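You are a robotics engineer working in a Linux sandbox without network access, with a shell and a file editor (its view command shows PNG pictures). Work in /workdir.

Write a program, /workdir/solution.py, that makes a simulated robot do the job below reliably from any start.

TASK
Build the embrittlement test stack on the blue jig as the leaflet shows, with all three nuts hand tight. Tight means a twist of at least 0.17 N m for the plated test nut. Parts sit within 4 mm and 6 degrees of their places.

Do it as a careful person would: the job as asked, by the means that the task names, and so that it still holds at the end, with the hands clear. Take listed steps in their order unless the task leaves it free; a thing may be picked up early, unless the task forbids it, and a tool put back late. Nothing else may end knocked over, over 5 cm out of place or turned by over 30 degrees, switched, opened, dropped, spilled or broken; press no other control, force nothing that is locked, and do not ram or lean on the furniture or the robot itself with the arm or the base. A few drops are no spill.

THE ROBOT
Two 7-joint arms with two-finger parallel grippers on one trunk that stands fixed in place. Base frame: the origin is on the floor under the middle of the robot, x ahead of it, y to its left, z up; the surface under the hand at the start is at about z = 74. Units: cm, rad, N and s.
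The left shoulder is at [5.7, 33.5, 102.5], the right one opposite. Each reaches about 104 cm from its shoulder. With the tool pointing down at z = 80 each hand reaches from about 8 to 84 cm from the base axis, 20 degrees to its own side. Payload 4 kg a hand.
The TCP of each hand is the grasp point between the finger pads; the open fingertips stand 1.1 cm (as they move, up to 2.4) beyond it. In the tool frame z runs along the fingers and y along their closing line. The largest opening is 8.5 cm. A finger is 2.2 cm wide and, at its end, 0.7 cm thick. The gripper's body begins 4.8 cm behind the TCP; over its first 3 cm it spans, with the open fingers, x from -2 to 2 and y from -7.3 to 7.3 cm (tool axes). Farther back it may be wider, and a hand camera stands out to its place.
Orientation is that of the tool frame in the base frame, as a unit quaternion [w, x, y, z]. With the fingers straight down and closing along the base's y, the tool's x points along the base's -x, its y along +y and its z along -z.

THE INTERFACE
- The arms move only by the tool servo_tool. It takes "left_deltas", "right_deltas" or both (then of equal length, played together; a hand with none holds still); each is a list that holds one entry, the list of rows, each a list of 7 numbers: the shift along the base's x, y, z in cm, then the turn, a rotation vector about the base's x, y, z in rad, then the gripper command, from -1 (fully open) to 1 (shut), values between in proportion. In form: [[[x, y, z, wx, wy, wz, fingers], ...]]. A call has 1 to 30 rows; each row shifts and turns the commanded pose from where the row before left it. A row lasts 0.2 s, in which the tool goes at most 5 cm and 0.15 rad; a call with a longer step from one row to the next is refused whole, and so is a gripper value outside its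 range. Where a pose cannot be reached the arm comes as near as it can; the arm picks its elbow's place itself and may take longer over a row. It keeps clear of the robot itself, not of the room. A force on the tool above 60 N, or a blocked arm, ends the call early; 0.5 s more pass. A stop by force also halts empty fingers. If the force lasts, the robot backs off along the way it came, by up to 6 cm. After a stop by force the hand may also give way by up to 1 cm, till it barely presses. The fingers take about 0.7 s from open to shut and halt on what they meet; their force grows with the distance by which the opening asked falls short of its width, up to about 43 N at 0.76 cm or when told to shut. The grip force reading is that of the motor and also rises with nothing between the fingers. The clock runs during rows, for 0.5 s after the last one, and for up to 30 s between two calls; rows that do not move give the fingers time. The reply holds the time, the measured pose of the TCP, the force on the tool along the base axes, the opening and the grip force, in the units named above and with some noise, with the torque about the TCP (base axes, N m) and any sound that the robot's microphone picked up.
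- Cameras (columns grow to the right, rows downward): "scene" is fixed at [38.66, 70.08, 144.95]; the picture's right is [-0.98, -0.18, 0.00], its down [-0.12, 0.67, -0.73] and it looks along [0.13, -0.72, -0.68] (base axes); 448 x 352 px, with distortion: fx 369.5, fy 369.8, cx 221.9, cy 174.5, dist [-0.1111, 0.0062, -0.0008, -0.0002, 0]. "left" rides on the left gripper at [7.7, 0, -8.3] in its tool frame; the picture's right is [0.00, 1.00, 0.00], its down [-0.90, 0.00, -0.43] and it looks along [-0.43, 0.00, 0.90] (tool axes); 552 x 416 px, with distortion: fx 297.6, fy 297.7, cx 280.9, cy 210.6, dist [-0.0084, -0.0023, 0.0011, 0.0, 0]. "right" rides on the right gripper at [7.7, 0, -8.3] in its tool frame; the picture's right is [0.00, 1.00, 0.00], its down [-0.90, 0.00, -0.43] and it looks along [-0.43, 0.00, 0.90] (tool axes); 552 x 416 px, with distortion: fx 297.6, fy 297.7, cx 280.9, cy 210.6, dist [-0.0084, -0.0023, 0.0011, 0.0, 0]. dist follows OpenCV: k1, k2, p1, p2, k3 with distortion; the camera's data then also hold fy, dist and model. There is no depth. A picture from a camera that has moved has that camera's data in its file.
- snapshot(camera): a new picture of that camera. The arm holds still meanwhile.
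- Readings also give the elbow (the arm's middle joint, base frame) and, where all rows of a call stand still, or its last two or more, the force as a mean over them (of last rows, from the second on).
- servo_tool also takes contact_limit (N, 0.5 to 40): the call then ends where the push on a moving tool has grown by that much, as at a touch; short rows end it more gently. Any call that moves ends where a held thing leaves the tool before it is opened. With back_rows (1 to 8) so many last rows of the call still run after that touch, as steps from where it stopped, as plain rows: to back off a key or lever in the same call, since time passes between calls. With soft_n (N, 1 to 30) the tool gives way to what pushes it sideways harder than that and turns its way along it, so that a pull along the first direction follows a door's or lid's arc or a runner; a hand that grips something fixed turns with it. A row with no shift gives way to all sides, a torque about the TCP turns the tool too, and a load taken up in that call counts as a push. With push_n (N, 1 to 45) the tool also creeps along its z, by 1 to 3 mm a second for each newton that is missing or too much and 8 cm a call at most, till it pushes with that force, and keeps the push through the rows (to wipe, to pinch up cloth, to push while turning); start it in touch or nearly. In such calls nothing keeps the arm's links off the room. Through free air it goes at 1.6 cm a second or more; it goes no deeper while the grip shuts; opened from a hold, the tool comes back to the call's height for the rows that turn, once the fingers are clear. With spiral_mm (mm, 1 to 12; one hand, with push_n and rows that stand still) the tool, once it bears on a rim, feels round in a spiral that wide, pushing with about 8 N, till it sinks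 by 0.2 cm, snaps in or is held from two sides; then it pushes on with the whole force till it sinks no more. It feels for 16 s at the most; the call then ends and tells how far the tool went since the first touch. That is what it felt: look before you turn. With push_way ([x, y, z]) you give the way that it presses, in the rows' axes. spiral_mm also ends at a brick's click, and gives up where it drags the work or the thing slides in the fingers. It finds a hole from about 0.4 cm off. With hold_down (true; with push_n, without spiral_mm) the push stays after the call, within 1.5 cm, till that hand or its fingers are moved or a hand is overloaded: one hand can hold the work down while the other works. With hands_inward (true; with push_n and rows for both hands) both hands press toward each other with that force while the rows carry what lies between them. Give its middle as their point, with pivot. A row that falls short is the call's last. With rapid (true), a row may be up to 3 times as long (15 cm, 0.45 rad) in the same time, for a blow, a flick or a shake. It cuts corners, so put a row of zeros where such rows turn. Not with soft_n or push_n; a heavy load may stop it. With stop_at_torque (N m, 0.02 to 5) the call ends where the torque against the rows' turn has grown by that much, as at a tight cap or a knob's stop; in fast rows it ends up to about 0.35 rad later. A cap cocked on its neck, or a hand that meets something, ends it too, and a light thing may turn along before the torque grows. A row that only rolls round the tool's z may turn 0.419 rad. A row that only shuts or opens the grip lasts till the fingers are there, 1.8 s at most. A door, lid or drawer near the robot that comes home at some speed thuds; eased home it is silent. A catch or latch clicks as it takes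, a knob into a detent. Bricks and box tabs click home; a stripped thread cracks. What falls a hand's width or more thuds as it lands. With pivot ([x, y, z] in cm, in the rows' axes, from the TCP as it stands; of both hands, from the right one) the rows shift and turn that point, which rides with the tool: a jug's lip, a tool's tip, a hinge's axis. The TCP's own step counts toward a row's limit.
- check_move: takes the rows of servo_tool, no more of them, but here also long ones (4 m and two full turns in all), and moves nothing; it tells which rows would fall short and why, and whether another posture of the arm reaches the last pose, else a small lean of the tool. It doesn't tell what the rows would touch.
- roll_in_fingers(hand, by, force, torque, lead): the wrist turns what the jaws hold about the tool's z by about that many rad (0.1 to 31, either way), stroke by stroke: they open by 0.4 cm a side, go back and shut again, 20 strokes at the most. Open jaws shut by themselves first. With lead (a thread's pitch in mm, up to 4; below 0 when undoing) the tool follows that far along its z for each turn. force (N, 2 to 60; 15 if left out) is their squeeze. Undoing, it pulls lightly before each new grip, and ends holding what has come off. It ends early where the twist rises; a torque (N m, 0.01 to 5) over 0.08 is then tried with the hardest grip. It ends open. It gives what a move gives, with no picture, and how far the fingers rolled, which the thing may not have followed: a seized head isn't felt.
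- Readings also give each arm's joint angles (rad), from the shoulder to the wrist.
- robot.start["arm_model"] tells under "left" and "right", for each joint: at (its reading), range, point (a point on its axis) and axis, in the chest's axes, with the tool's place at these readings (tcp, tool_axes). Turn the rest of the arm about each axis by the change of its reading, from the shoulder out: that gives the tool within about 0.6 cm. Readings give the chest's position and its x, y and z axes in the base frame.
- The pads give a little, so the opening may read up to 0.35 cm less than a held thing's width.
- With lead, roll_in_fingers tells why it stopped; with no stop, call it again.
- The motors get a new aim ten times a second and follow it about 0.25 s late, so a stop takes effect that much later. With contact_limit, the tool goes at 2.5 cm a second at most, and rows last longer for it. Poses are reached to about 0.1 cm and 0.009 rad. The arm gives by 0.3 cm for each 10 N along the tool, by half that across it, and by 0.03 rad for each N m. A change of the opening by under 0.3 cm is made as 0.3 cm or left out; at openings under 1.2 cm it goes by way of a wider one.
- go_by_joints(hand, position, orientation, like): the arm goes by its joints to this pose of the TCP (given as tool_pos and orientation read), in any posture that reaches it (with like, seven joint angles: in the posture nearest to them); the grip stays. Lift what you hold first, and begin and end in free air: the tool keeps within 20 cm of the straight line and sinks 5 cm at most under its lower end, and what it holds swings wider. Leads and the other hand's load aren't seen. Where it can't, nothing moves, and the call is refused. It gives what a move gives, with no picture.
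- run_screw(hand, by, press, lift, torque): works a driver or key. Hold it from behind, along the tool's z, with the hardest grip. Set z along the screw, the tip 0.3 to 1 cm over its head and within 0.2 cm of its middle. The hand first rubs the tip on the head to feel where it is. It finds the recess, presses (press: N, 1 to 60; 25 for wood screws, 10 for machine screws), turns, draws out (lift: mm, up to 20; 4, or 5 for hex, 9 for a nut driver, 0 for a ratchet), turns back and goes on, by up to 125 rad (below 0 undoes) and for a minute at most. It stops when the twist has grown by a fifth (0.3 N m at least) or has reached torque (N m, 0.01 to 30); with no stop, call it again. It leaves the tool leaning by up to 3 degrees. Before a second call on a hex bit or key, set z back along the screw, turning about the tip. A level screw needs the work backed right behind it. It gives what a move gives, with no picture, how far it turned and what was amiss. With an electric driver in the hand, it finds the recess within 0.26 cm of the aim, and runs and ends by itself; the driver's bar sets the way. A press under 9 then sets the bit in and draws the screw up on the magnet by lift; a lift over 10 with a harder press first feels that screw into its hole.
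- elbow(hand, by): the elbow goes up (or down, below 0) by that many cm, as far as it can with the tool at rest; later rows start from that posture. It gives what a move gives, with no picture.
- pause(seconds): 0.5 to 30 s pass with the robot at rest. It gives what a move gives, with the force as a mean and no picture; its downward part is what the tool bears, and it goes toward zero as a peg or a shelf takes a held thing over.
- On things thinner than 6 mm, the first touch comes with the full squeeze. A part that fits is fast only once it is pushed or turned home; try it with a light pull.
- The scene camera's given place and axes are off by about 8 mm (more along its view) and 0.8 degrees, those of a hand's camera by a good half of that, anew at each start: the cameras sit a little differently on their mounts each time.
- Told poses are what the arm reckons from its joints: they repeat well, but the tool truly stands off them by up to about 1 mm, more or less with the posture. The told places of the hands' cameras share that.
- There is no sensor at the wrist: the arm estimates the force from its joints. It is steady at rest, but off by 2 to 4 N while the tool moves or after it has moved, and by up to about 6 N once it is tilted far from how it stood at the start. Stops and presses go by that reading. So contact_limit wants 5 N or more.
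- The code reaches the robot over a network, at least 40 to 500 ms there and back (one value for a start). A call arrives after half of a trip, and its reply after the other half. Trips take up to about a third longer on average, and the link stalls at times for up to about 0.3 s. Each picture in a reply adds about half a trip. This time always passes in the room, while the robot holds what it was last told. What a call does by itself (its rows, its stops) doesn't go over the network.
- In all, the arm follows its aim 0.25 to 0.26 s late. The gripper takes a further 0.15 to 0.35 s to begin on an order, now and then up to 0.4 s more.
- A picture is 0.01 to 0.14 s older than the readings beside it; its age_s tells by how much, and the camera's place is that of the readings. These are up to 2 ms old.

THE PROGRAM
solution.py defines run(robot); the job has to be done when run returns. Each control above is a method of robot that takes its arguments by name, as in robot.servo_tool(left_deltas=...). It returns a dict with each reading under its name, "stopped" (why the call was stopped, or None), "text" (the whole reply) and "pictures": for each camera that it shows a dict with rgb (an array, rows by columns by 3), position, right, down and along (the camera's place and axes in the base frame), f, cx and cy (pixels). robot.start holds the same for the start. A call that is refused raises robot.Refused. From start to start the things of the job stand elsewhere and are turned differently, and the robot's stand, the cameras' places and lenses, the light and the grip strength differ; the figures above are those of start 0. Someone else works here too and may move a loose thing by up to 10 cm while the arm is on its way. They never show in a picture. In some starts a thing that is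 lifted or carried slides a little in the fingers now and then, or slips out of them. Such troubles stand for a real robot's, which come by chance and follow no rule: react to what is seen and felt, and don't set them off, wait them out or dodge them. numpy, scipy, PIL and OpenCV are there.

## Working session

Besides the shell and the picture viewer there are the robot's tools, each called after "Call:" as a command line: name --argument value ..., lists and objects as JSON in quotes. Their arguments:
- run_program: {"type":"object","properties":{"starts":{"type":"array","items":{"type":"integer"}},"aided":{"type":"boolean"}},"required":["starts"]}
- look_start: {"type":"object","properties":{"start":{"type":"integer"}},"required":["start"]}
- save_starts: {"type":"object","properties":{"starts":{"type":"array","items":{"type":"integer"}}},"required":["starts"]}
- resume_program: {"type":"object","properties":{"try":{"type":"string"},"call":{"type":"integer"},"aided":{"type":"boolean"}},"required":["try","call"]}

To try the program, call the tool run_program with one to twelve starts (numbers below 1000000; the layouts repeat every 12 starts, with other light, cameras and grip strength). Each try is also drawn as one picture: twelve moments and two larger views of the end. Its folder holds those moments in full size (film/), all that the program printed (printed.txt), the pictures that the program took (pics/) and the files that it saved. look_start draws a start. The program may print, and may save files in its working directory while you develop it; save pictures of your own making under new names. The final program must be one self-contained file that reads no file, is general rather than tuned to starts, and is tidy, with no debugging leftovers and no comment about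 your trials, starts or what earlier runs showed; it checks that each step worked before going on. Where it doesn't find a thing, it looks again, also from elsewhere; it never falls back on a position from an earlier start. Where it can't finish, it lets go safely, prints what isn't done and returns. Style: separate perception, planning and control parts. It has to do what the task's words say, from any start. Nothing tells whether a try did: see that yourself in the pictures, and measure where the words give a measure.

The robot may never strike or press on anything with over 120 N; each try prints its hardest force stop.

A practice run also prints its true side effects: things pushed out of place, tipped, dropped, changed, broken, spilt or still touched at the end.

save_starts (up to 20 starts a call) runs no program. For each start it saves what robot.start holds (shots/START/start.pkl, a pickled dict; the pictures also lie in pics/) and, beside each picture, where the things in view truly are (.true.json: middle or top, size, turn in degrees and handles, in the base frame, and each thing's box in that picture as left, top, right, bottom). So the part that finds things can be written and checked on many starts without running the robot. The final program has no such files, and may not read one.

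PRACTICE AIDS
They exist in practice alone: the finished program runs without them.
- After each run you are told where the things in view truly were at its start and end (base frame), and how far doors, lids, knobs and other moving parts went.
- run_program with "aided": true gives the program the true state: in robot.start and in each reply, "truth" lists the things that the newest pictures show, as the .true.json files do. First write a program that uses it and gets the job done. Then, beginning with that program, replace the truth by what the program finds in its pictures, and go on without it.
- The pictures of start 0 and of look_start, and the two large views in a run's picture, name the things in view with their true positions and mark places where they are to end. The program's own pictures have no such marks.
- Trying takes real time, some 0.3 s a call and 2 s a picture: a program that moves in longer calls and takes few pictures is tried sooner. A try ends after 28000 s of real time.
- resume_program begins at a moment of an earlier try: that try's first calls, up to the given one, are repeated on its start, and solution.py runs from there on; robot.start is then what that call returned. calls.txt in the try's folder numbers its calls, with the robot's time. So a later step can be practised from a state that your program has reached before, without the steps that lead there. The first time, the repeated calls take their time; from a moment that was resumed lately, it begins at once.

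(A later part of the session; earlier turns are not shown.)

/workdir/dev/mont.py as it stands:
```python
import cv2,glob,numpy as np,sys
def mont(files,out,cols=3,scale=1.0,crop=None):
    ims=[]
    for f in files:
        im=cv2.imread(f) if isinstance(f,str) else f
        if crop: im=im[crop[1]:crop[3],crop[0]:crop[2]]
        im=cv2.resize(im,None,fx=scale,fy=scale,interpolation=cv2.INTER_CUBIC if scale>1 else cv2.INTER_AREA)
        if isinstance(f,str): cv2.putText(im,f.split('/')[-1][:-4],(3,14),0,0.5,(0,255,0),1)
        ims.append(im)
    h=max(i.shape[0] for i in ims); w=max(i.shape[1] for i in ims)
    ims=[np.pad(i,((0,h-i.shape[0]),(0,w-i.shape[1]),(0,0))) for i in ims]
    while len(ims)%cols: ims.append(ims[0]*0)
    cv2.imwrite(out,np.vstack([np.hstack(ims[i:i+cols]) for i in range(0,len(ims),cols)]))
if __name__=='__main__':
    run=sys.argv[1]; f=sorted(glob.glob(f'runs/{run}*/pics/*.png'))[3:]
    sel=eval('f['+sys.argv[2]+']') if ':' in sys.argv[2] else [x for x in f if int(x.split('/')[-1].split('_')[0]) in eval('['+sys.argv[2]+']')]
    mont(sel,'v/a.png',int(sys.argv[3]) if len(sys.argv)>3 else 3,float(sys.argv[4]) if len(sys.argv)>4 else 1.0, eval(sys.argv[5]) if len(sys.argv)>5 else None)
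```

View /workdir/v/a.png

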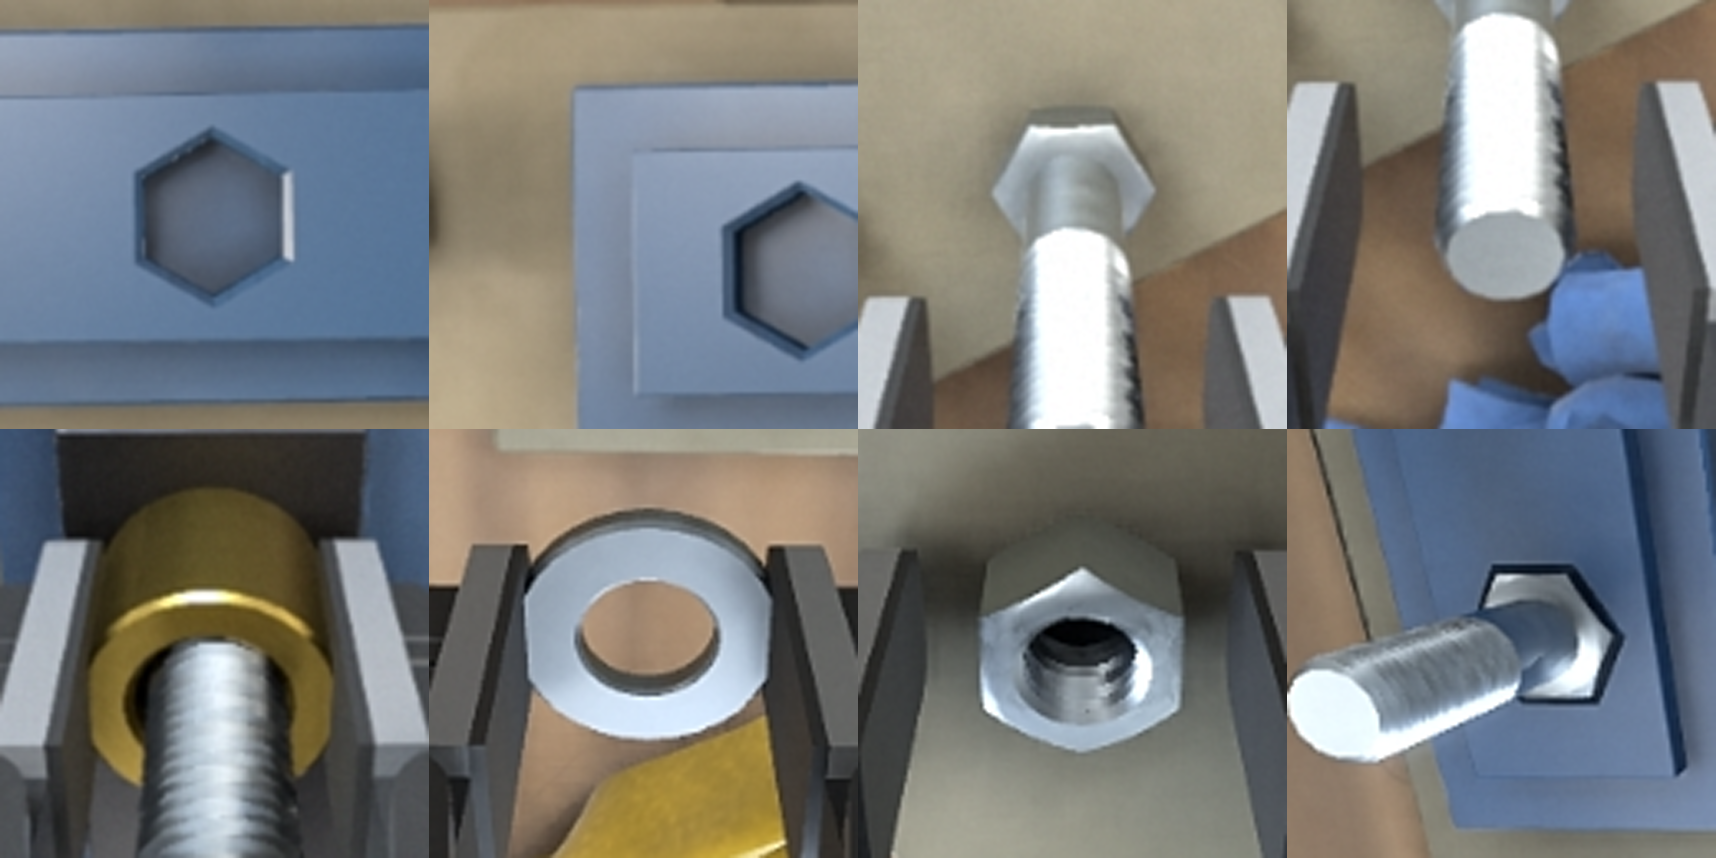

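```bash
mkdir -p /workdir/src; cd /workdir; cat > src/a_head.py <<'E'
"""Builds the embrittlement test stack on the blue jig.

Leaflet order: three bolts head down in the pockets, a plate, three sleeves, a plate,
three washers, three nuts turned hand tight. Lengths are in cm, angles in rad.

Parts of this file: geometry, shapes, perception, planning, control, the job.
"""
from functools import cached_property

import cv2
import numpy as np
from scipy import ndimage
from scipy.spatial import cKDTree
from scipy.spatial.transform import Rotation

# ======================================================================================
# Geometry
# ======================================================================================

EX, EY, UP = np.eye(3)
DEG = np.pi / 180


def unit(v):
    v = np.asarray(v, float)
    return v / np.maximum(np.linalg.norm(v, axis=-1, keepdims=True), 1e-12)


def norm(v):
    return float(np.linalg.norm(v))


def rot(v):
    """Rotation matrix of a rotation vector."""
    return cv2.Rodrigues(np.asarray(v, float))[0]


def rotvec(R):
    return Rotation.from_matrix(R).as_rotvec()


def angle_between(a, b):
    return float(np.arctan2(norm(np.cross(a, b)), np.dot(a, b)))


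def swing(a, b):
    """The smallest rotation that takes direction a to direction b."""
    return rot(unit(np.cross(a, b)) * angle_between(a, b))


def wrap(angle, period=2 * np.pi):
    return (angle + period / 2) % period - period / 2


def heading(angle):
    return np.array([np.cos(angle), np.sin(angle), 0.0])


def bearing(v):
    return float(np.arctan2(v[1], v[0]))


class Pose:
    """Place p and axes R of a frame."""

    def __init__(self, p=(0, 0, 0), R=None):
        self.p = np.array(p, float)
        self.R = np.eye(3) if R is None else np.array(R, float)

    def __call__(self, points):
        return np.asarray(points, float) @ self.R.T + self.p

    def __matmul__(self, other):
        return Pose(self(other.p), self.R @ other.R)

    def local(self, points):
        return (np.asarray(points, float) - self.p) @ self.R

    def inverse(self):
        return Pose(-self.p @ self.R, self.R.T)

    def shifted(self, by):
        return Pose(self.p + by, self.R)

    def turned(self, R):
        return Pose(self.p, R @ self.R)

    @property
    def axis(self):
        return self.R[:, 2]

    @property
    def yaw(self):
        """Turn about the vertical that is left when the z axis is swung upright."""
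        return bearing((swing(self.axis, UP) @ self.R)[:, 0])


E
cat > src/b_shapes.py <<'E'
# ======================================================================================
# Shapes
# ======================================================================================

def regular_polygon(sides, across_flats):
    a = (np.arange(sides) + 0.5) * 2 * np.pi / sides
    return np.c_[np.cos(a), np.sin(a)] * across_flats / 2 / np.cos(np.pi / sides)


def rectangle(length, width):
    return np.array([[1, -1], [1, 1], [-1, 1], [-1, -1]]) * [length / 2, width / 2]


def at_height(outline, z):
    return np.c_[outline, np.full(len(outline), z)]


class Solid:
    """A convex prism along z."""

    def __init__(self, outline, low, high):
        sides = np.roll(outline, -1, 0) - outline
        self.side_normals = unit(np.c_[sides[:, 1], -sides[:, 0], np.zeros(len(sides))])
        self.normals = np.vstack([self.side_normals, UP, -UP])
        self.offsets = np.r_[np.sum(self.side_normals[:, :2] * outline, 1), high, -low]
        self.corners = np.vstack([at_height(outline, low), at_height(outline, high)])

    def hides(self, points, eye, grow):
        """Which of the points lie behind this solid as seen from the eye."""
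        room = self.offsets + grow - points @ self.normals.T
        rate = (eye - points) @ self.normals.T
        t = room / np.where(np.abs(rate) < 1e-9, 1e-9, rate)
        enters = np.where(rate < 0, t, 0).max(1)
        leaves = np.where(rate >= 0, t, 1).min(1)
        return np.maximum(enters, 0) < leaves

    def distance(self, points):
        """A lower bound of the points' distance from the solid; below 0 inside."""
        return (points @ self.normals.T - self.offsets).max(1)


class Shape:
    """Convex solids and the edges that show on them; the origin is the middle, z the axis."""

    def __init__(self, spacing):
        self.spacing = spacing
        self.solids, self.barrels = [], []
        self.edges = np.zeros((0, 13))      # place, tangent, two face normals, weight

    def line(self, a, b, normal_a, normal_b, weight=1.0):
        count = max(2, round(norm(b - a) / self.spacing))
        t = (np.arange(count)[:, None] + 0.7) / (count + 0.4)
        rest = np.r_[unit(b - a), normal_a, normal_b, weight]
        self.edges = np.vstack([self.edges, np.c_[a + t * (b - a), np.tile(rest, (count, 1))]])

    def circle(self, radius, z, facing, rim=False, centre=(0, 0), weight=1.0):
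        """A circle on a face that looks up (facing 1) or down; a rim also bounds a barrel."""
        count = round(2 * np.pi * radius / self.spacing)
        out = np.array([heading(a) for a in np.arange(count) * 2 * np.pi / count])
        face = np.tile(UP * facing, (count, 1))
        rows = np.c_[out * radius + [*centre, z], np.cross(UP, out), face, out if rim else face,
                     np.full(count, weight)]
        self.edges = np.vstack([self.edges, rows])
        return self

    def outline(self, corners, z, weight=1.0):
        """A polygon on a face that looks up."""
        points = at_height(corners, z)
        for a, b in zip(points, np.roll(points, -1, 0)):
            self.line(a, b, UP, UP, weight)
        return self

    def block(self, corners, low, high, foot=1.0, sides=1.0, top=1.0):
        solid = Solid(corners, low, high)
        self.solids.append(solid)
        below, above, normals = at_height(corners, low), at_height(corners, high), solid.side_normals
        for i in range(len(corners)):
            self.line(above[i - 1], above[i], UP, normals[i - 1], top)
            self.line(below[i - 1], below[i], -UP, normals[i - 1], foot)
            self.line(below[i], above[i], normals[i - 1], normals[i], sides)
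        return self

    def barrel(self, radius, low, high):
        self.solids.append(Solid(regular_polygon(12, 1.94 * radius), low, high))
        self.barrels.append((radius, low, high))
        return self

    @cached_property
    def corners(self):
        return np.vstack([solid.corners for solid in self.solids])

    @cached_property
    def radius(self):
        return float(np.linalg.norm(self.corners, axis=1).max())

    def hides(self, points, eye, grow):
        return np.any([solid.hides(points, eye, grow) for solid in self.solids], 0)

    def distance(self, points):
        return np.min([solid.distance(points) for solid in self.solids], 0)

    def seen_from(self, eye):
        """Places, tangents and weights of the edges that show from the eye (own frame)."""
        e = self.edges[self.edges[:, 12] > 0]
        sight = unit(eye - e[:, :3])
        shows = np.maximum(np.sum(sight * e[:, 6:9], 1), np.sum(sight * e[:, 9:12], 1)) > 0.12
        rows = [e[shows][:, [0, 1, 2, 3, 4, 5, 12]]]
        for radius, low, high in self.barrels:
            away = norm(eye[:2])
            if away > 1.3 * radius:
                count = max(1, round((high - low) * away / norm(eye) / self.spacing))
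                z = low + (np.arange(count) + 0.5) / count * (high - low)
                for side in (-1, 1):
                    x, y, _ = radius * heading(bearing(eye) + side * np.arccos(radius / away))
                    rows.append(np.array([[x, y, h, 0, 0, 1, 1] for h in z]))
        rows = np.vstack(rows)
        rows = rows[~self.hides(rows[:, :3], eye, -0.04)]
        return rows[:, :3], rows[:, 3:6], rows[:, 6]


PITCH = 5.5                 # from one bolt to the next
HEXAGON = regular_polygon(6, 2.4)


def jig_shape(a=20.0,b=7.0,c=0.45,d=17.2,e=4.6,f=2.8):
    shape = Shape(0.45).block(rectangle(a, b), -1.3, c, foot=0.5, sides=0)
    shape.block(rectangle(d, e), c, 1.3, foot=0, sides=0)
    for slot in (-1, 0, 1):
        shape.outline(regular_polygon(6, f) + [slot * PITCH, 0], 1.3)
    return shape


E
cat > src/c_vision.py <<'E'
# ======================================================================================
# Perception: cameras and edge fitting
# ======================================================================================

MOUNT = Pose([7.7, 0, -8.27], np.array([[0, 1, 0], [-0.9026, 0, -0.4305], [-0.4305, 0, 0.9026]]).T)


def sample(image, uv):
    """Bilinear values of an image at pixel places of any shape."""
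    flat = uv.reshape(-1, 2).astype(np.float32)
    rows = np.pad(flat, ((0, -len(flat) % 1024), (0, 0))).reshape(-1, 1024, 2)
    values = cv2.remap(image, rows, None, cv2.INTER_LINEAR, borderMode=cv2.BORDER_REPLICATE)
    return values.reshape(-1, *image.shape[2:])[:len(flat)].reshape(*uv.shape[:-1], *image.shape[2:])


class Camera:
    """How a camera truly sits, relative to its told place."""

    def __init__(self):
        self.error = Pose()


class View:
    """One picture, freed of distortion, with the place it was taken from."""

    def __init__(self, picture, camera, gap=None):
        self.camera, self.gap = camera, gap
        u, _, vt = np.linalg.svd(np.array([picture[k] for k in ("right", "down", "along")]).T)
        self.told = Pose(picture["position"], u @ vt)
        self.focal = np.array([picture["f"], picture.get("fy", picture["f"])])
        self.centre = np.array([picture["cx"], picture["cy"]])
        lens = np.array([[self.focal[0], 0, self.centre[0]], [0, self.focal[1], self.centre[1]], [0, 0, 1]])
        self.rgb = cv2.undistort(np.ascontiguousarray(picture["rgb"], np.uint8), lens,
                                 np.array(picture.get("dist", np.zeros(5)), float))
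        self.size = np.array(self.rgb.shape[1::-1])

    @property
    def pose(self):
        return self.told @ self.camera.error

    @property
    def tool(self):
        return self.told @ MOUNT.inverse()

    def project(self, points):
        local = self.pose.local(points)
        return local[..., :2] / np.maximum(local[..., 2:], 0.5) * self.focal + self.centre

    def ray(self, uv):
        xy = (np.asarray(uv, float) - self.centre) / self.focal
        return unit(np.concatenate([xy, np.ones_like(xy[..., :1])], -1) @ self.pose.R.T)

    def on_level(self, uv, z):
        ray, eye = self.ray(uv), self.pose.p
        return eye + ray * (z - eye[2]) / np.minimum(ray[..., 2:], -0.05)

    def scale(self, point):
        """Pixels for each cm at that point."""
        return self.focal[0] / max(self.pose.local(point)[2], 1.0)

    def inside(self, uv, margin=4):
        return np.all((uv > margin) & (uv < self.size - 1 - margin), -1)

    @cached_property
    def gradient(self):
        """Change of the three colours along the columns and along the rows."""
        image = self.rgb.astype(np.float32) / max(float(np.median(self.rgb)), 40.0)
        grey = image.mean(2, keepdims=True)
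        image = cv2.GaussianBlur(grey + 2 * (image - grey), (0, 0), 0.7)
        return cv2.Scharr(image, -1, 1, 0) / 32, cv2.Scharr(image, -1, 0, 1) / 32

    @cached_property
    def grain(self):
        """The gradient that plain surfaces have."""
        gx, gy = self.gradient
        return max(float(np.sqrt(np.percentile((gx ** 2 + gy ** 2).sum(2), 40))), 0.008)

    @cached_property
    def edge_field(self):
        """Direction of the edges as a doubled angle; its length nears 1 on clear edges."""
        gx, gy = self.gradient
        xx, yy, xy = (gx * gx).sum(2), (gy * gy).sum(2), (gx * gy).sum(2)
        strength = xx + yy
        floor = (2.5 * self.grain) ** 2 + 0.3 * cv2.dilate(strength, np.ones((5, 5), np.uint8))
        return np.dstack([xx - yy, 2 * xy]) * (1.3 / (strength + floor))[..., None]


class Thing:
    """A shape at a pose."""

    def __init__(self, kind, pose, score=0.0):
        self.kind, self.pose, self.score = kind, pose, score

    @property
    def shape(self):
        return SHAPES[self.kind]

    @property
    def p(self):
        return self.pose.p

    def at(self, pose):
        return Thing(self.kind, pose, self.score)

    def hides(self, points, eye, grow=0.0):
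        middle = points.mean(0)
        spread = np.linalg.norm(points - middle, axis=1).max()
        if norm(np.cross(self.p - eye, unit(middle - eye))) > self.shape.radius + spread + 0.5:
            return np.zeros(len(points), bool)
        return self.shape.hides(self.pose.local(points), self.pose.local(eye), grow)


class Trace:
    """The edges of a thing as one view should show them."""

    def __init__(self, view, thing, others=()):
        eye = view.pose.p
        points, tangents, weights = thing.shape.seen_from(thing.pose.local(eye))
        points, tangents = thing.pose(points), tangents @ thing.pose.R.T
        uv = view.project(points)
        step = view.project(points + 0.01 * tangents) - uv
        length = np.linalg.norm(step, axis=1) / (0.01 * view.scale(thing.p))
        keep = view.inside(uv) & (length > 0.2) & ~behind_fingers(view, points)
        for other in others:
            keep &= ~other.hides(points, eye, -0.03)
        self.view, self.points, self.uv = view, points[keep], uv[keep]
        self.weights = (weights * np.minimum(length, 1))[keep]
        self.normals = unit(step[keep])[:, ::-1] * [-1, 1]
        self.share = self.weights.sum() / max(np.sum(weights * np.minimum(length, 1)), 1e-9)

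    def agreement(self, field, uv):
        """How well the edge field runs along each edge point, put at these pixels."""
        nx, ny = self.normals.T
        values = sample(field, uv)
        return values[..., 0] * (nx * nx - ny * ny) + values[..., 1] * 2 * nx * ny

    def match(self, reach):
        """Offsets along the normals to the nearest clear edges, and the trust in each."""
        steps = np.arange(-reach - 0.5, reach + 0.75, 0.5)
        along = self.normals[:, ::-1] * [1, -1]
        uv = self.uv[:, None] + steps[:, None] * self.normals[:, None]
        gx, gy = (sum(sample(g, uv + k * along[:, None]) for k in (-1, 0, 1)) / 3 for g in self.view.gradient)
        nx, ny = self.normals[:, 0, None, None], self.normals[:, 1, None, None]
        energy = ((gx * nx + gy * ny) ** 2).sum(2) - 2 * ((gx * ny - gy * nx) ** 2).sum(2)
        profile = np.sqrt(np.maximum(energy, 0))
        before, here, after = profile[:, :-2], profile[:, 1:-1], profile[:, 2:]
        clear = here / (here + 4 * self.view.grain + 0.5 * profile.max(1, keepdims=True))
        merit = clear * np.exp(-0.5 * (steps[1:-1] / (0.7 * reach)) ** 2) * ((here > before) & (here >= after))
        rows, best = np.arange(len(merit)), merit.argmax(1)
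        a, b, c = before[rows, best], here[rows, best], after[rows, best]
        offsets = steps[1:-1][best] + 0.25 * np.clip((a - c) / np.minimum(a - 2 * b + c, -1e-9), -1, 1)
        trust = b ** 2 / (b ** 2 + (3 * self.view.grain) ** 2) * (merit[rows, best] > 0)
        return offsets, trust * self.weights / (1 + (offsets / (0.35 * reach)) ** 2)

    def slopes(self):
        """Pixels that each edge point moves along its normal for each cm (camera axes)."""
        local = self.view.pose.local(self.points)
        n = self.normals * self.view.focal
        return np.c_[n, -np.sum(n * local[:, :2], 1) / local[:, 2]] / local[:, 2:], local

    def motion(self, about):
        """The same for a shift of the thing and a turn about a point (base axes)."""
        slope = self.slopes()[0] @ self.view.pose.R.T
        return np.c_[slope, np.cross(self.points - about, slope)]


def behind_fingers(view, points):
    return np.zeros(len(points), bool)


def calibrate(views, jig, others=(), reaches=(7, 5, 3.5, 2.5, 2, 2, 1.5, 1.5), log=None):
    """Fits the jig's pose and the camera's place on its mount to views from many sides."""
    camera, count = views[0].camera, len(views)
    stiffness = np.r_[1e-2, 1e-2, 1e-2, 1e7, 1e7, 1, [1 / 0.4 ** 2] * 3, [1 / 0.008 ** 2] * 3,
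                      ([1 / 0.03 ** 2] * 3 + [1 / 0.0007 ** 2] * 3) * count]
    for reach in reaches:
        normal = np.diag(stiffness)
        pull = np.zeros(len(stiffness))
        pull[3:5] = stiffness[3:5] * np.cross(jig.pose.axis, UP)[:2]
        pull[6:12] = -stiffness[6:12] * np.r_[camera.error.p, rotvec(camera.error.R)]
        res=[]
        for i, view in enumerate(views):
            trace = Trace(view, jig, others)
            offsets, trust = trace.match(reach)
            slope, local = trace.slopes()
            rows = np.zeros((len(offsets), len(stiffness)))
            rows[:, :6] = trace.motion(jig.p)
            rows[:, 6:12] = rows[:, 12 + 6 * i:18 + 6 * i] = -np.c_[slope, np.cross(local, slope)]
            normal += rows.T @ (rows * trust[:, None])
            pull += rows.T @ (offsets * trust)
            res.append((trace,offsets,trust,rows))
        step = np.linalg.solve(normal, pull)
        jig = jig.at(jig.pose.turned(rot(step[3:6])).shifted(step[:3]))
        camera.error = camera.error @ Pose(step[6:9], rot(step[9:12]))
    if log is not None: log[:]=[res,step,np.linalg.inv(normal)]
    return jig


E
cat > dev/lab.py <<'E'
import pickle,sys,glob,os
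import numpy as np, cv2
np.set_printoptions(precision=3,suppress=True,linewidth=200)
sys.path.insert(0,'/workdir/dev')
from mont import mont
for f in sorted(glob.glob('/workdir/src/*.py')): exec(compile(open(f).read(),f,'exec'))
def load(run):
    st,D,T=pickle.load(open(f'/workdir/runs/{run}/data.pkl','rb'))
    cams={'left':Camera(),'right':Camera()}; V={'left':[],'right':[]}
    for side,r,sn in D: V[side].append(View(sn['pictures'][side],cams[side],r[side+'_finger_gap']))
    return st,V,T
def draw(view,things,s=3,crop=None,others=()):
    im=cv2.resize(view.rgb[...,::-1],None,fx=s,fy=s,interpolation=cv2.INTER_CUBIC)
    for t in things:
        tr=Trace(view,t,others)
        for u in tr.uv: cv2.circle(im,tuple(int(round(x*16)) for x in (u+.5)*s-.5),14,(0,0,255),-1,cv2.LINE_AA,4)
    if crop:
        c=np.clip((view.project(things[0].p)).astype(int),crop,view.size-crop)*s; w=crop*s
        im=im[c[1]-w:c[1]+w,c[0]-w:c[0]+w]
    return im
E
cat > dev/t1.py <<'E'
exec(open('dev/lab.py').read())
SHAPES={'jig':jig_shape()}
ims=[]
for s in (0,3,5,7,9,10):
    st,V,T=load(f'010_start{s}')
    for side in V:
        P=st['pictures'][side]; R=Rotation.from_quat(np.roll(st[side+'_orientation'],-1)).as_matrix()
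        J=[t for t in T if 'jig' in t['name']][0]
        jig=Thing('jig',Pose(J['centre'],rot([0,0,-np.pi/2])))
        log=[]; j=calibrate(V[side][:6],jig,reaches=(10,10,7,7,5,3.5,2.5,2,2,1.5,1.5),log=log); e=V[side][0].camera.error
        res,step,C=log
        r=np.concatenate([(o-rows@step) for tr,o,t,rows in res]); w=np.concatenate([t for tr,o,t,rows in res])
        print(s,side,j.p-J['centre'],round(j.pose.yaw/DEG+90,2),'cam',e.p,rotvec(e.R)/DEG,'rms %.2f'%np.sqrt((r*r*w).sum()/w.sum()),'view',np.abs(step[12:].reshape(-1,6)[:,:3]).max(0), R.T@(P['position']-st[side+'_tool_pos']))
        if s in(0,) and side=='left': ims+=[draw(v,[j],3)[390:860,350:1330] for v in V[side][:2]]
print(np.sqrt(np.diag(C))[:12])
mont(ims,'v/a.png',2)
E
python3 dev/t1.py
```

```text
0 left [ 0.03   0.068 -0.199] 0.01 cam [-0.236  0.18   0.356] [-0.52   0.25   0.362] rms 0.50 view [0.009 0.011 0.015] [ 7.706  0.092 -8.244]
0 right [-0.061  0.041  0.003] -0.24 cam [-0.021 -0.142 -0.136] [-0.562 -0.12  -0.034] rms 0.52 view [0.005 0.007 0.01 ] [ 7.75   0.034 -8.27 ]
3 left [-0.077 -0.018 -0.056] -0.72 cam [-0.254 -0.28  -0.694] [-0.475  0.099  0.129] rms 0.46 view [0.008 0.023 0.025] [ 7.717  0.043 -8.295]
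3 right [-0.028  0.047 -0.041] 0.09 cam [ 0.028 -0.518 -0.508] [-0.473 -0.159  0.209] rms 0.53 view [0.007 0.005 0.012] [ 7.75  0.01 -8.28]
5 left [ 0.067 -0.142 -0.043] -0.3 cam [ 0.192 -0.023 -0.008] [-0.319  0.034  0.336] rms 0.47 view [0.009 0.014 0.014] [ 7.67 -0.05 -8.25]
5 right [ 0.087 -0.054 -0.004] -0.31 cam [ 0.003 -0.283  0.572] [-0.511  0.252  0.243] rms 0.49 view [0.007 0.011 0.009] [ 7.66 -0.02 -8.32]
7 left [ 0.017 -0.017 -0.157] -0.14 cam [ 0.337 -0.411  0.234] [-0.587 -0.111  0.13 ] rms 0.46 view [0.008 0.005 0.023] [ 7.704  0.064 -8.216]
7 right [-0.022 -0.002 -0.114] -0.32 cam [ 0.045  0.    -0.332] [-0.342  0.029  0.012] rms 0.49 view [0.009 0.006 0.009] [ 7.764  0.064 -8.256]
9 left [ 0.053  0.121 -0.086] -0.71 cam [-0.135 -0.854 -0.466] [-0.717 -0.199  0.036] rms 0.47 view [0.009 0.009 0.019] [ 7.68  0.11 -8.27]
9 right [-0.044  0.039  0.044] -0.26 cam [-0.568 -0.288  0.121] [-0.262 -0.082  0.008] rms 0.48 view [0.01  0.004 0.018] [ 7.79  0.04 -8.25]
10 left [ 0.085  0.062 -0.119] -0.21 cam [ 0.138 -0.646 -0.12 ] [-0.454 -0.555 -0.1  ] rms 0.47 view [0.006 0.007 0.018] [ 7.64  0.03 -8.29]
10 right [-0.037  0.109 -0.06 ] -0.08 cam [-0.145 -0.44   0.323] [-0.344  0.209 -0.194] rms 0.50 view [0.006 0.006 0.011] [ 7.723  0.057 -8.275]
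[0.019 0.019 0.081 0.    0.    0.004 0.059 0.062 0.075 0.002 0.002 0.003]
```

View /workdir/v/a.png

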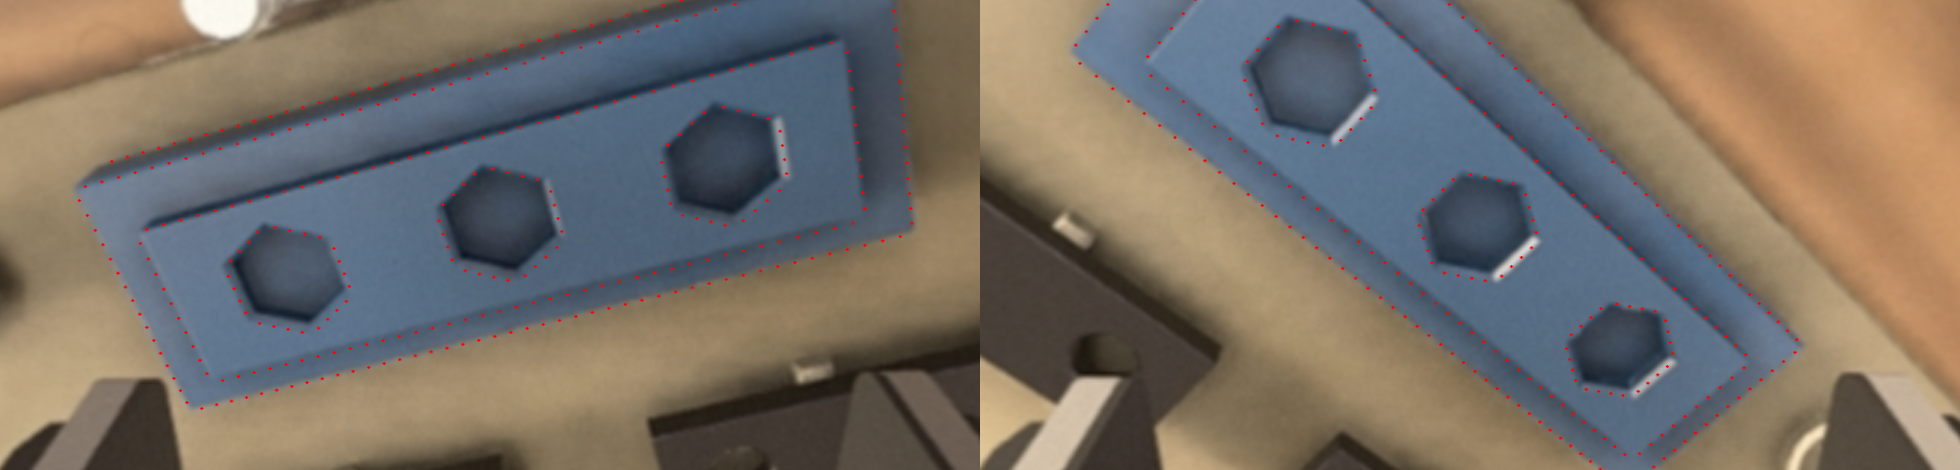

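```bash
cd /workdir; cat >> src/b_shapes.py <<'E'
def fingertip(gap):
    """How far the fingertips stand beyond the TCP at this opening."""
    lean = np.clip(0.656 - (8.5 - gap) / 11.43, -1, 1)
    return 5.715 * np.sqrt(1 - lean ** 2) - 3.28


ACROSS_TOOL = Pose(R=np.array([EY, UP, EX]).T)      # outlines in the tool's y and z, drawn out along its x


def finger_solids(gap):
    """The finger and its linkage on the +y side, in ACROSS_TOOL axes."""
    y, z = gap / 2, fingertip(gap)
    finger = [(y, z), (y, z - 3.7), (y + 1.6, z - 3.7), (y + 1.2, z - 0.8), (y + 0.75, z)]
    wide = max(y + 3.1, 6.3)
    linkage = [(y, z - 3.7), (min(y, 0.8), -9.5), (wide, -9.5), (wide, -6.5), (y + 3.1, z - 4.7), (y + 1.6, z - 3.7)]
    hull = cv2.convexHull(np.float32(linkage))[:, 0].astype(float)
    return [Solid(np.array(finger), -1.15, 1.15), Solid(hull, -1.9, 1.9)]


E
python3 - <<'E'
s=open('src/c_vision.py').read()
s=s.replace('''def behind_fingers(view, points):
    return np.zeros(len(points), bool)
''','''def behind_fingers(view, points):
    """Which points the hand's own fingers hide."""
    if view.gap is None:
        return np.zeros(len(points), bool)
    frame = view.tool @ ACROSS_TOOL
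    points, eye = frame.local(points), frame.local(view.pose.p)
    return np.any([solid.hides(points * side, eye * side, view.finger_margin)
                   for solid in finger_solids(view.gap) for side in ([1, 1, 1], [-1, 1, 1])], 0)
''').replace("self.camera, self.gap = camera, gap","self.camera, self.gap, self.finger_margin = camera, gap, 0.15")
open('src/c_vision.py','w').write(s)
E
cat > dev/t2.py <<'E'
exec(open('dev/lab.py').read())
SHAPES={}
names='abcdef'; x=np.array([20,7,.45,17.2,4.6,2.8])
data=[]
mode=sys.argv[1]
for s in (0,3,5,7,9,10):
    st,V,T=load(f'010_start{s}')
    D=pickle.load(open(f'runs/010_start{s}/data.pkl','rb'))[1]
    J=[t for t in T if 'jig' in t['name']][0]
    for side in V:
        for v,(sd,r,sn) in zip(V[side],[d for d in D if d[0]==side]):
            if mode=='tool': v.told=Pose(r[side+'_tool_pos']+v.tool.R@MOUNT.p,v.told.R)
        vs=[v for v in V[side] if v.inside(v.project(np.array(J['centre'])),30)]
        data.append([s,side,vs,Thing('jig',Pose(J['centre'],rot([0,0,-np.pi/2]))),J])
for it in range(4):
    SHAPES['jig']=S0=jig_shape(*x); N=np.eye(6)*1; b=np.zeros(6); out=[]
    dS=[]
    for k in range(6):
        S1=jig_shape(*(x+1e-4*np.eye(6)[k])); dS.append((S1.edges[:,:3]-S0.edges[:,:3])/1e-4)
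    tree=cKDTree(S0.edges[:,:3])
    for d in data:
        s,side,vs,jig,J=d; log=[]
        d[3]=jig=calibrate(vs,jig,reaches=(10,10,7,7,5,3.5,2.5,2,2,1.5,1.5) if it==0 else (2,1.5,1.5),log=log)
        res,step,C=log
        A=np.vstack([r[3] for r in res]); w=np.concatenate([r[2] for r in res]); o=np.concatenate([r[1] for r in res])-A@step
        B=np.vstack([np.array([np.sum(tr.motion(jig.p)[:,:3]*(dS[k][tree.query(jig.pose.local(tr.points))[1]]@jig.pose.R.T),1) for k in range(6)]).T for tr,_,_,_ in res])
        AB=A.T@(B*w[:,None]); N+=B.T@(B*w[:,None])-AB.T@C@AB; b+=B.T@(o*w)
        e=vs[0].camera.error
        out.append(np.r_[jig.p-J['centre'],jig.pose.yaw/DEG+90,e.p,rotvec(e.R)/DEG,np.sqrt((o*o*w).sum()/w.sum()),step[12:].reshape(-1,6)[:,:3].std(),step[12:].reshape(-1,6)[:,3:].std()/DEG,len(vs)])
    x=x+np.linalg.solve(N,b); print(x)
print(np.round(out,2)); print(np.mean(out,0)); print(np.std(out,0))
ims=[]
for d in data[:3]:
    v=d[2][0]; im=v.rgb[...,::-1].copy(); uv=np.dstack(np.meshgrid(np.arange(552),np.arange(416))).reshape(-1,2)
    v.finger_margin=0
    m=behind_fingers(v,v.pose.p+v.ray(uv)*30).reshape(416,552)
    cv2.drawContours(im,cv2.findContours(m.astype(np.uint8),0,1)[0],-1,(0,255,0)); ims.append(im[220:])
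mont(ims,'v/a.png',2,1.6)
E
python3 dev/t2.py cam | tail -3;python3 dev/t2.py tool
```

```text
 [-0.01  0.08 -0.11 -0.07 -0.1  -0.27  0.48  0.04  0.14 -0.27  0.31  0.01  0.01  8.  ]]
[-0.004  0.006 -0.11  -0.125 -0.02  -0.084  0.073  0.068 -0.082 -0.031  0.326  0.008  0.007  7.75 ]
[0.049 0.07  0.073 0.133 0.24  0.296 0.365 0.159 0.228 0.27  0.022 0.001 0.002 1.422]
[20.018  6.978  0.423 17.107  4.469  2.759]
[20.011  6.966  0.432 17.061  4.405  2.731]
[19.997  6.959  0.442 17.034  4.378  2.711]
[19.989  6.956  0.449 17.025  4.369  2.694]
[[-0.01  0.02 -0.1  -0.03 -0.24  0.57  0.38  0.27  0.27  0.4   0.31  0.01  0.    8.  ]
 [ 0.01 -0.02 -0.07 -0.18  0.06  0.06  0.03 -0.12 -0.26 -0.1   0.32  0.01  0.01  8.  ]
 [-0.06 -0.06 -0.31  0.09 -0.23 -0.08 -0.39  0.19  0.01 -0.57  0.33  0.01  0.01 11.  ]
 [ 0.    0.03 -0.09  0.03  0.05 -0.4  -0.37 -0.15 -0.21  0.26  0.36  0.01  0.01  8.  ]
 [ 0.03 -0.1  -0.06 -0.07  0.12  0.27  0.1   0.33  0.2   0.15  0.3   0.01  0.01  9.  ]
 [ 0.   -0.08  0.07 -0.13  0.07 -0.04  0.59 -0.13  0.16  0.11  0.34  0.01  0.01  6.  ]
 [-0.01 -0.11 -0.09 -0.01  0.47 -0.13  0.27 -0.01 -0.36 -0.02  0.36  0.01  0.01  9.  ]
 [ 0.07 -0.09 -0.11 -0.31  0.1   0.18 -0.23 -0.   -0.08  0.02  0.33  0.01  0.01  7.  ]
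 [ 0.03 -0.01 -0.1  -0.32 -0.28 -0.62 -0.37 -0.12  0.12 -0.24  0.34  0.01  0.01  6.  ]
 [ 0.01 -0.02  0.04 -0.13 -0.58 -0.11  0.25  0.1  -0.08 -0.04  0.35  0.01  0.01  6.  ]
 [ 0.01 -0.01 -0.09 -0.    0.12 -0.3  -0.09  0.29 -0.46 -0.32  0.32  0.01  0.01  7.  ]
 [ 0.01  0.01 -0.07 -0.2  -0.11 -0.26  0.46  0.01  0.15 -0.17  0.32  0.01  0.01  8.  ]]
[ 0.008 -0.036 -0.082 -0.107 -0.037 -0.072  0.053  0.056 -0.045 -0.043  0.33   0.008  0.008  7.75 ]
[0.028 0.046 0.089 0.125 0.258 0.303 0.329 0.17  0.228 0.252 0.018 0.002 0.002 1.422]
```

View /workdir/v/a.png

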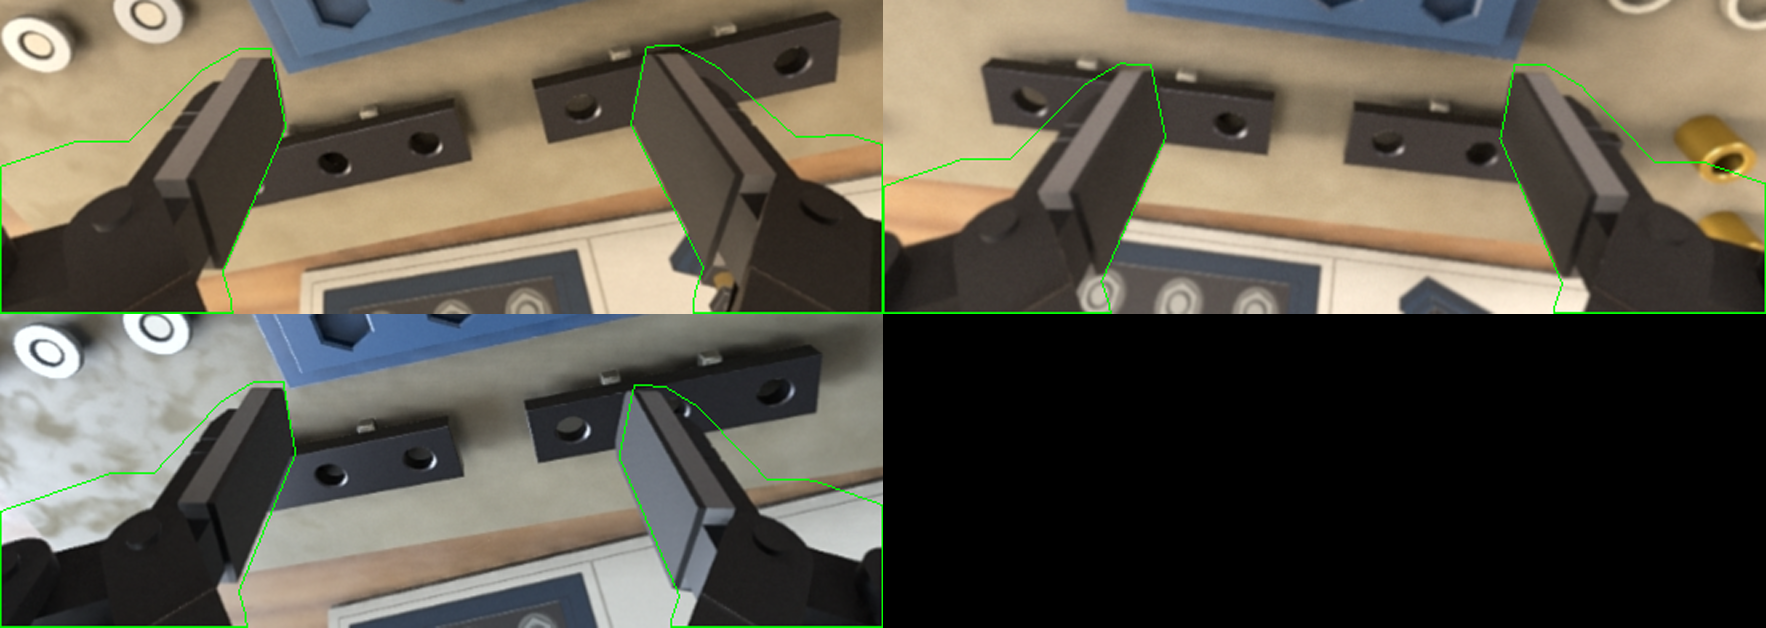

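```bash
cd /workdir; python3 - <<'E'
s=open('src/b_shapes.py').read()
s=s.replace("def jig_shape(a=20.0,b=7.0,c=0.45,d=17.2,e=4.6,f=2.8):","def jig_shape(a=20.0,b=6.96,c=0.45,d=17.0,e=4.37,f=2.66):").replace("[slot * PITCH, 0], 1.3)","[slot * PITCH, 0], 1.23, 0.4)")
s+='''def pads_shape(w=2.2,g=4.26,t=0.65,lo=-2.65,hi=1.1,x0=0.0):
    """The two pads of the fully open gripper, in the tool frame."""
    shape = Shape(0.25)
    for side in (-1, 1):
        shape.block(rectangle(w, t) + [x0, side * (g + t / 2)], lo, hi)
    return shape


'''
open('src/b_shapes.py','w').write(s)
s=open('src/c_vision.py').read()
s=s.replace("""    def __init__(self, picture, camera, gap=None):
        self.camera, self.gap, self.finger_margin = camera, gap, 0.15
        u, _, vt = np.linalg.svd(np.array([picture[k] for k in ("right", "down", "along")]).T)
        self.told = Pose(picture["position"], u @ vt)
""","""    def __init__(self, picture, camera, tcp=None, gap=None):
        self.camera, self.gap, self.finger_margin = camera, gap, 0.15
        u, _, vt = np.linalg.svd(np.array([picture[k] for k in ("right", "down", "along")]).T)
        self.told = Pose(picture["position"], u @ vt)
        if tcp is not None:
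            self.told = Pose(tcp, self.tool.R) @ MOUNT
""")
s=s.replace("""        keep = view.inside(uv) & (length > 0.2) & ~behind_fingers(view, points)
""","""        keep = view.inside(uv) & (length > 0.2)
        if thing.kind != "pads":
            keep &= ~behind_fingers(view, points)
""")
s=s.replace("""            trace = Trace(view, jig, others)
            offsets, trust = trace.match(reach)
            slope, local = trace.slopes()
            rows = np.zeros((len(offsets), len(stiffness)))
            rows[:, :6] = trace.motion(jig.p)
            rows[:, 6:12] = rows[:, 12 + 6 * i:18 + 6 * i] = -np.c_[slope, np.cross(local, slope)]
            normal += rows.T @ (rows * trust[:, None])
            pull += rows.T @ (offsets * trust)
            res.append((trace,offsets,trust,rows))
""","""            for thing in (jig, Thing("pads", view.tool)) if reach <= 4 else (jig,):
                trace = Trace(view, thing, others)
                offsets, trust = trace.match(reach)
                slope, local = trace.slopes()
                rows = np.zeros((len(offsets), len(stiffness)))
                rows[:, 6:12] = -np.c_[slope, np.cross(local, slope)]
                if thing is jig:
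                    rows[:, :6] = trace.motion(jig.p)
                    rows[:, 12 + 6 * i:18 + 6 * i] = rows[:, 6:12]
                else:
                    trust = trust / count
                normal += rows.T @ (rows * trust[:, None])
                pull += rows.T @ (offsets * trust)
                res.append((trace,offsets,trust,rows,thing))
""").replace("reaches=(7, 5, 3.5, 2.5, 2, 2, 1.5, 1.5)","reaches=(10, 10, 7, 7, 5, 5, 4, 4, 3, 2.5, 2, 1.5, 1.5)")
open('src/c_vision.py','w').write(s)
s=open('dev/lab.py').read()
s=s.replace("cams[side],r[side+'_finger_gap']","cams[side],r[side+'_tool_pos'],r[side+'_finger_gap']")
open('dev/lab.py','w').write(s)
E
cat > dev/t2.py <<'E'
exec(open('dev/lab.py').read())
SHAPES={'jig':jig_shape()}
x=np.array([2.2,4.26,.65,-2.65,1.1,0])
data=[]
for s in (0,3,5,7,9,10):
    st,V,T=load(f'010_start{s}')
    J=[t for t in T if 'jig' in t['name']][0]
    for side in V:
        vs=V[side][:6]
        data.append([s,side,vs,Thing('jig',Pose(J['centre'],rot([0,0,-np.pi/2]))),J])
for it in range(6):
    SHAPES['pads']=S0=pads_shape(*x); N=np.eye(6)*1; b=np.zeros(6); out=[]
    dS=[(pads_shape(*(x+1e-6*np.eye(6)[k])).edges[:,:3]-S0.edges[:,:3])/1e-6 for k in range(6)]
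    tree=cKDTree(S0.edges[:,:3])
    for d in data:
        s,side,vs,jig,J=d; log=[]
        d[3]=jig=calibrate(vs,jig,log=log,**({} if it in(0,5) else dict(reaches=(3,2,1.5))))
        res,step,C=log
        A=np.vstack([r[3] for r in res]); w=np.concatenate([r[2] for r in res]); o=np.concatenate([r[1] for r in res])-A@step
        B=np.vstack([np.array([np.sum(tr.motion(jig.p)[:,:3]*(dS[k][tree.query(th.pose.local(tr.points))[1]]@th.pose.R.T),1) for k in range(6)]).T*(th.kind=='pads') for tr,_,_,_,th in res])
        # pin the true height
        A=np.vstack([A,np.eye(A.shape[1])[2]]); w=np.r_[w,1/.03**2]; o=np.r_[o,J['centre'][2]-jig.p[2]]; B=np.vstack([B,np.zeros(6)])
        C=np.linalg.inv(np.linalg.inv(C)+np.outer(A[-1],A[-1])*w[-1])
        AB=A.T@(B*w[:,None]); N+=B.T@(B*w[:,None])-AB.T@C@AB; b+=B.T@(o*w)-AB.T@C@A[-1]*o[-1]*w[-1]
        e=vs[0].camera.error
        out.append(np.r_[jig.p-J['centre'],jig.pose.yaw/DEG+90,e.p,rotvec(e.R)/DEG,np.sqrt((o*o*w).sum()/w.sum())])
    x=x+np.linalg.solve(N,b); print(x)
print(np.round(out,2)); print(np.mean(out,0)); print(np.std(out,0))
mont([draw(d[2][0],[Thing('pads',d[2][0].tool)],3)[730:1180,350:1350] for d in data[1:3]],'v/a.png',2,0.9)
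E
python3 dev/t2.py
```

```text
[ 2.132  4.156  0.642 -2.834  0.808  0.191]
[ 2.106  4.115  0.64  -2.892  0.71   0.265]
[ 2.1    4.104  0.639 -2.905  0.687  0.284]
[ 2.098  4.101  0.638 -2.908  0.681  0.289]
[ 2.097  4.1    0.638 -2.91   0.678  0.292]
[ 2.127  4.158  0.647 -2.848  0.792  0.186]
[[-0.    0.02 -0.06  0.01 -0.26  0.55  0.34  0.2   0.3   0.36  0.18]
 [-0.   -0.02  0.01 -0.14  0.03  0.09 -0.04 -0.12 -0.19 -0.13  0.18]
 [-0.05 -0.07 -0.23  0.05 -0.12 -0.15 -0.33 -0.04 -0.08 -0.56  0.26]
 [ 0.02 -0.01  0.01  0.06  0.07 -0.32 -0.41 -0.11 -0.23  0.24  0.2 ]
 [ 0.03 -0.08  0.    0.03  0.09  0.29  0.06  0.32  0.26  0.05  0.17]
 [-0.   -0.07  0.02 -0.09  0.04 -0.09  0.64 -0.17  0.22  0.08  0.18]
 [ 0.01 -0.08 -0.04 -0.03  0.41 -0.14  0.24 -0.11 -0.26  0.03  0.19]
 [ 0.06 -0.09 -0.02 -0.16  0.05  0.2  -0.3  -0.05  0.03 -0.11  0.19]
 [ 0.02 -0.02  0.03 -0.22 -0.32 -0.49 -0.49  0.02  0.21 -0.36  0.21]
 [ 0.01 -0.01  0.02 -0.16 -0.58 -0.08  0.27  0.18 -0.07 -0.02  0.2 ]
 [ 0.02  0.01 -0.01 -0.06  0.04 -0.25 -0.14  0.3  -0.33 -0.27  0.18]
 [ 0.01  0.01 -0.01 -0.11 -0.15 -0.19  0.4   0.1   0.25 -0.24  0.19]]
[ 0.009 -0.034 -0.024 -0.069 -0.058 -0.047  0.021  0.044  0.009 -0.077  0.195]
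[0.025 0.04  0.068 0.089 0.24  0.274 0.345 0.163 0.223 0.246 0.023]
```

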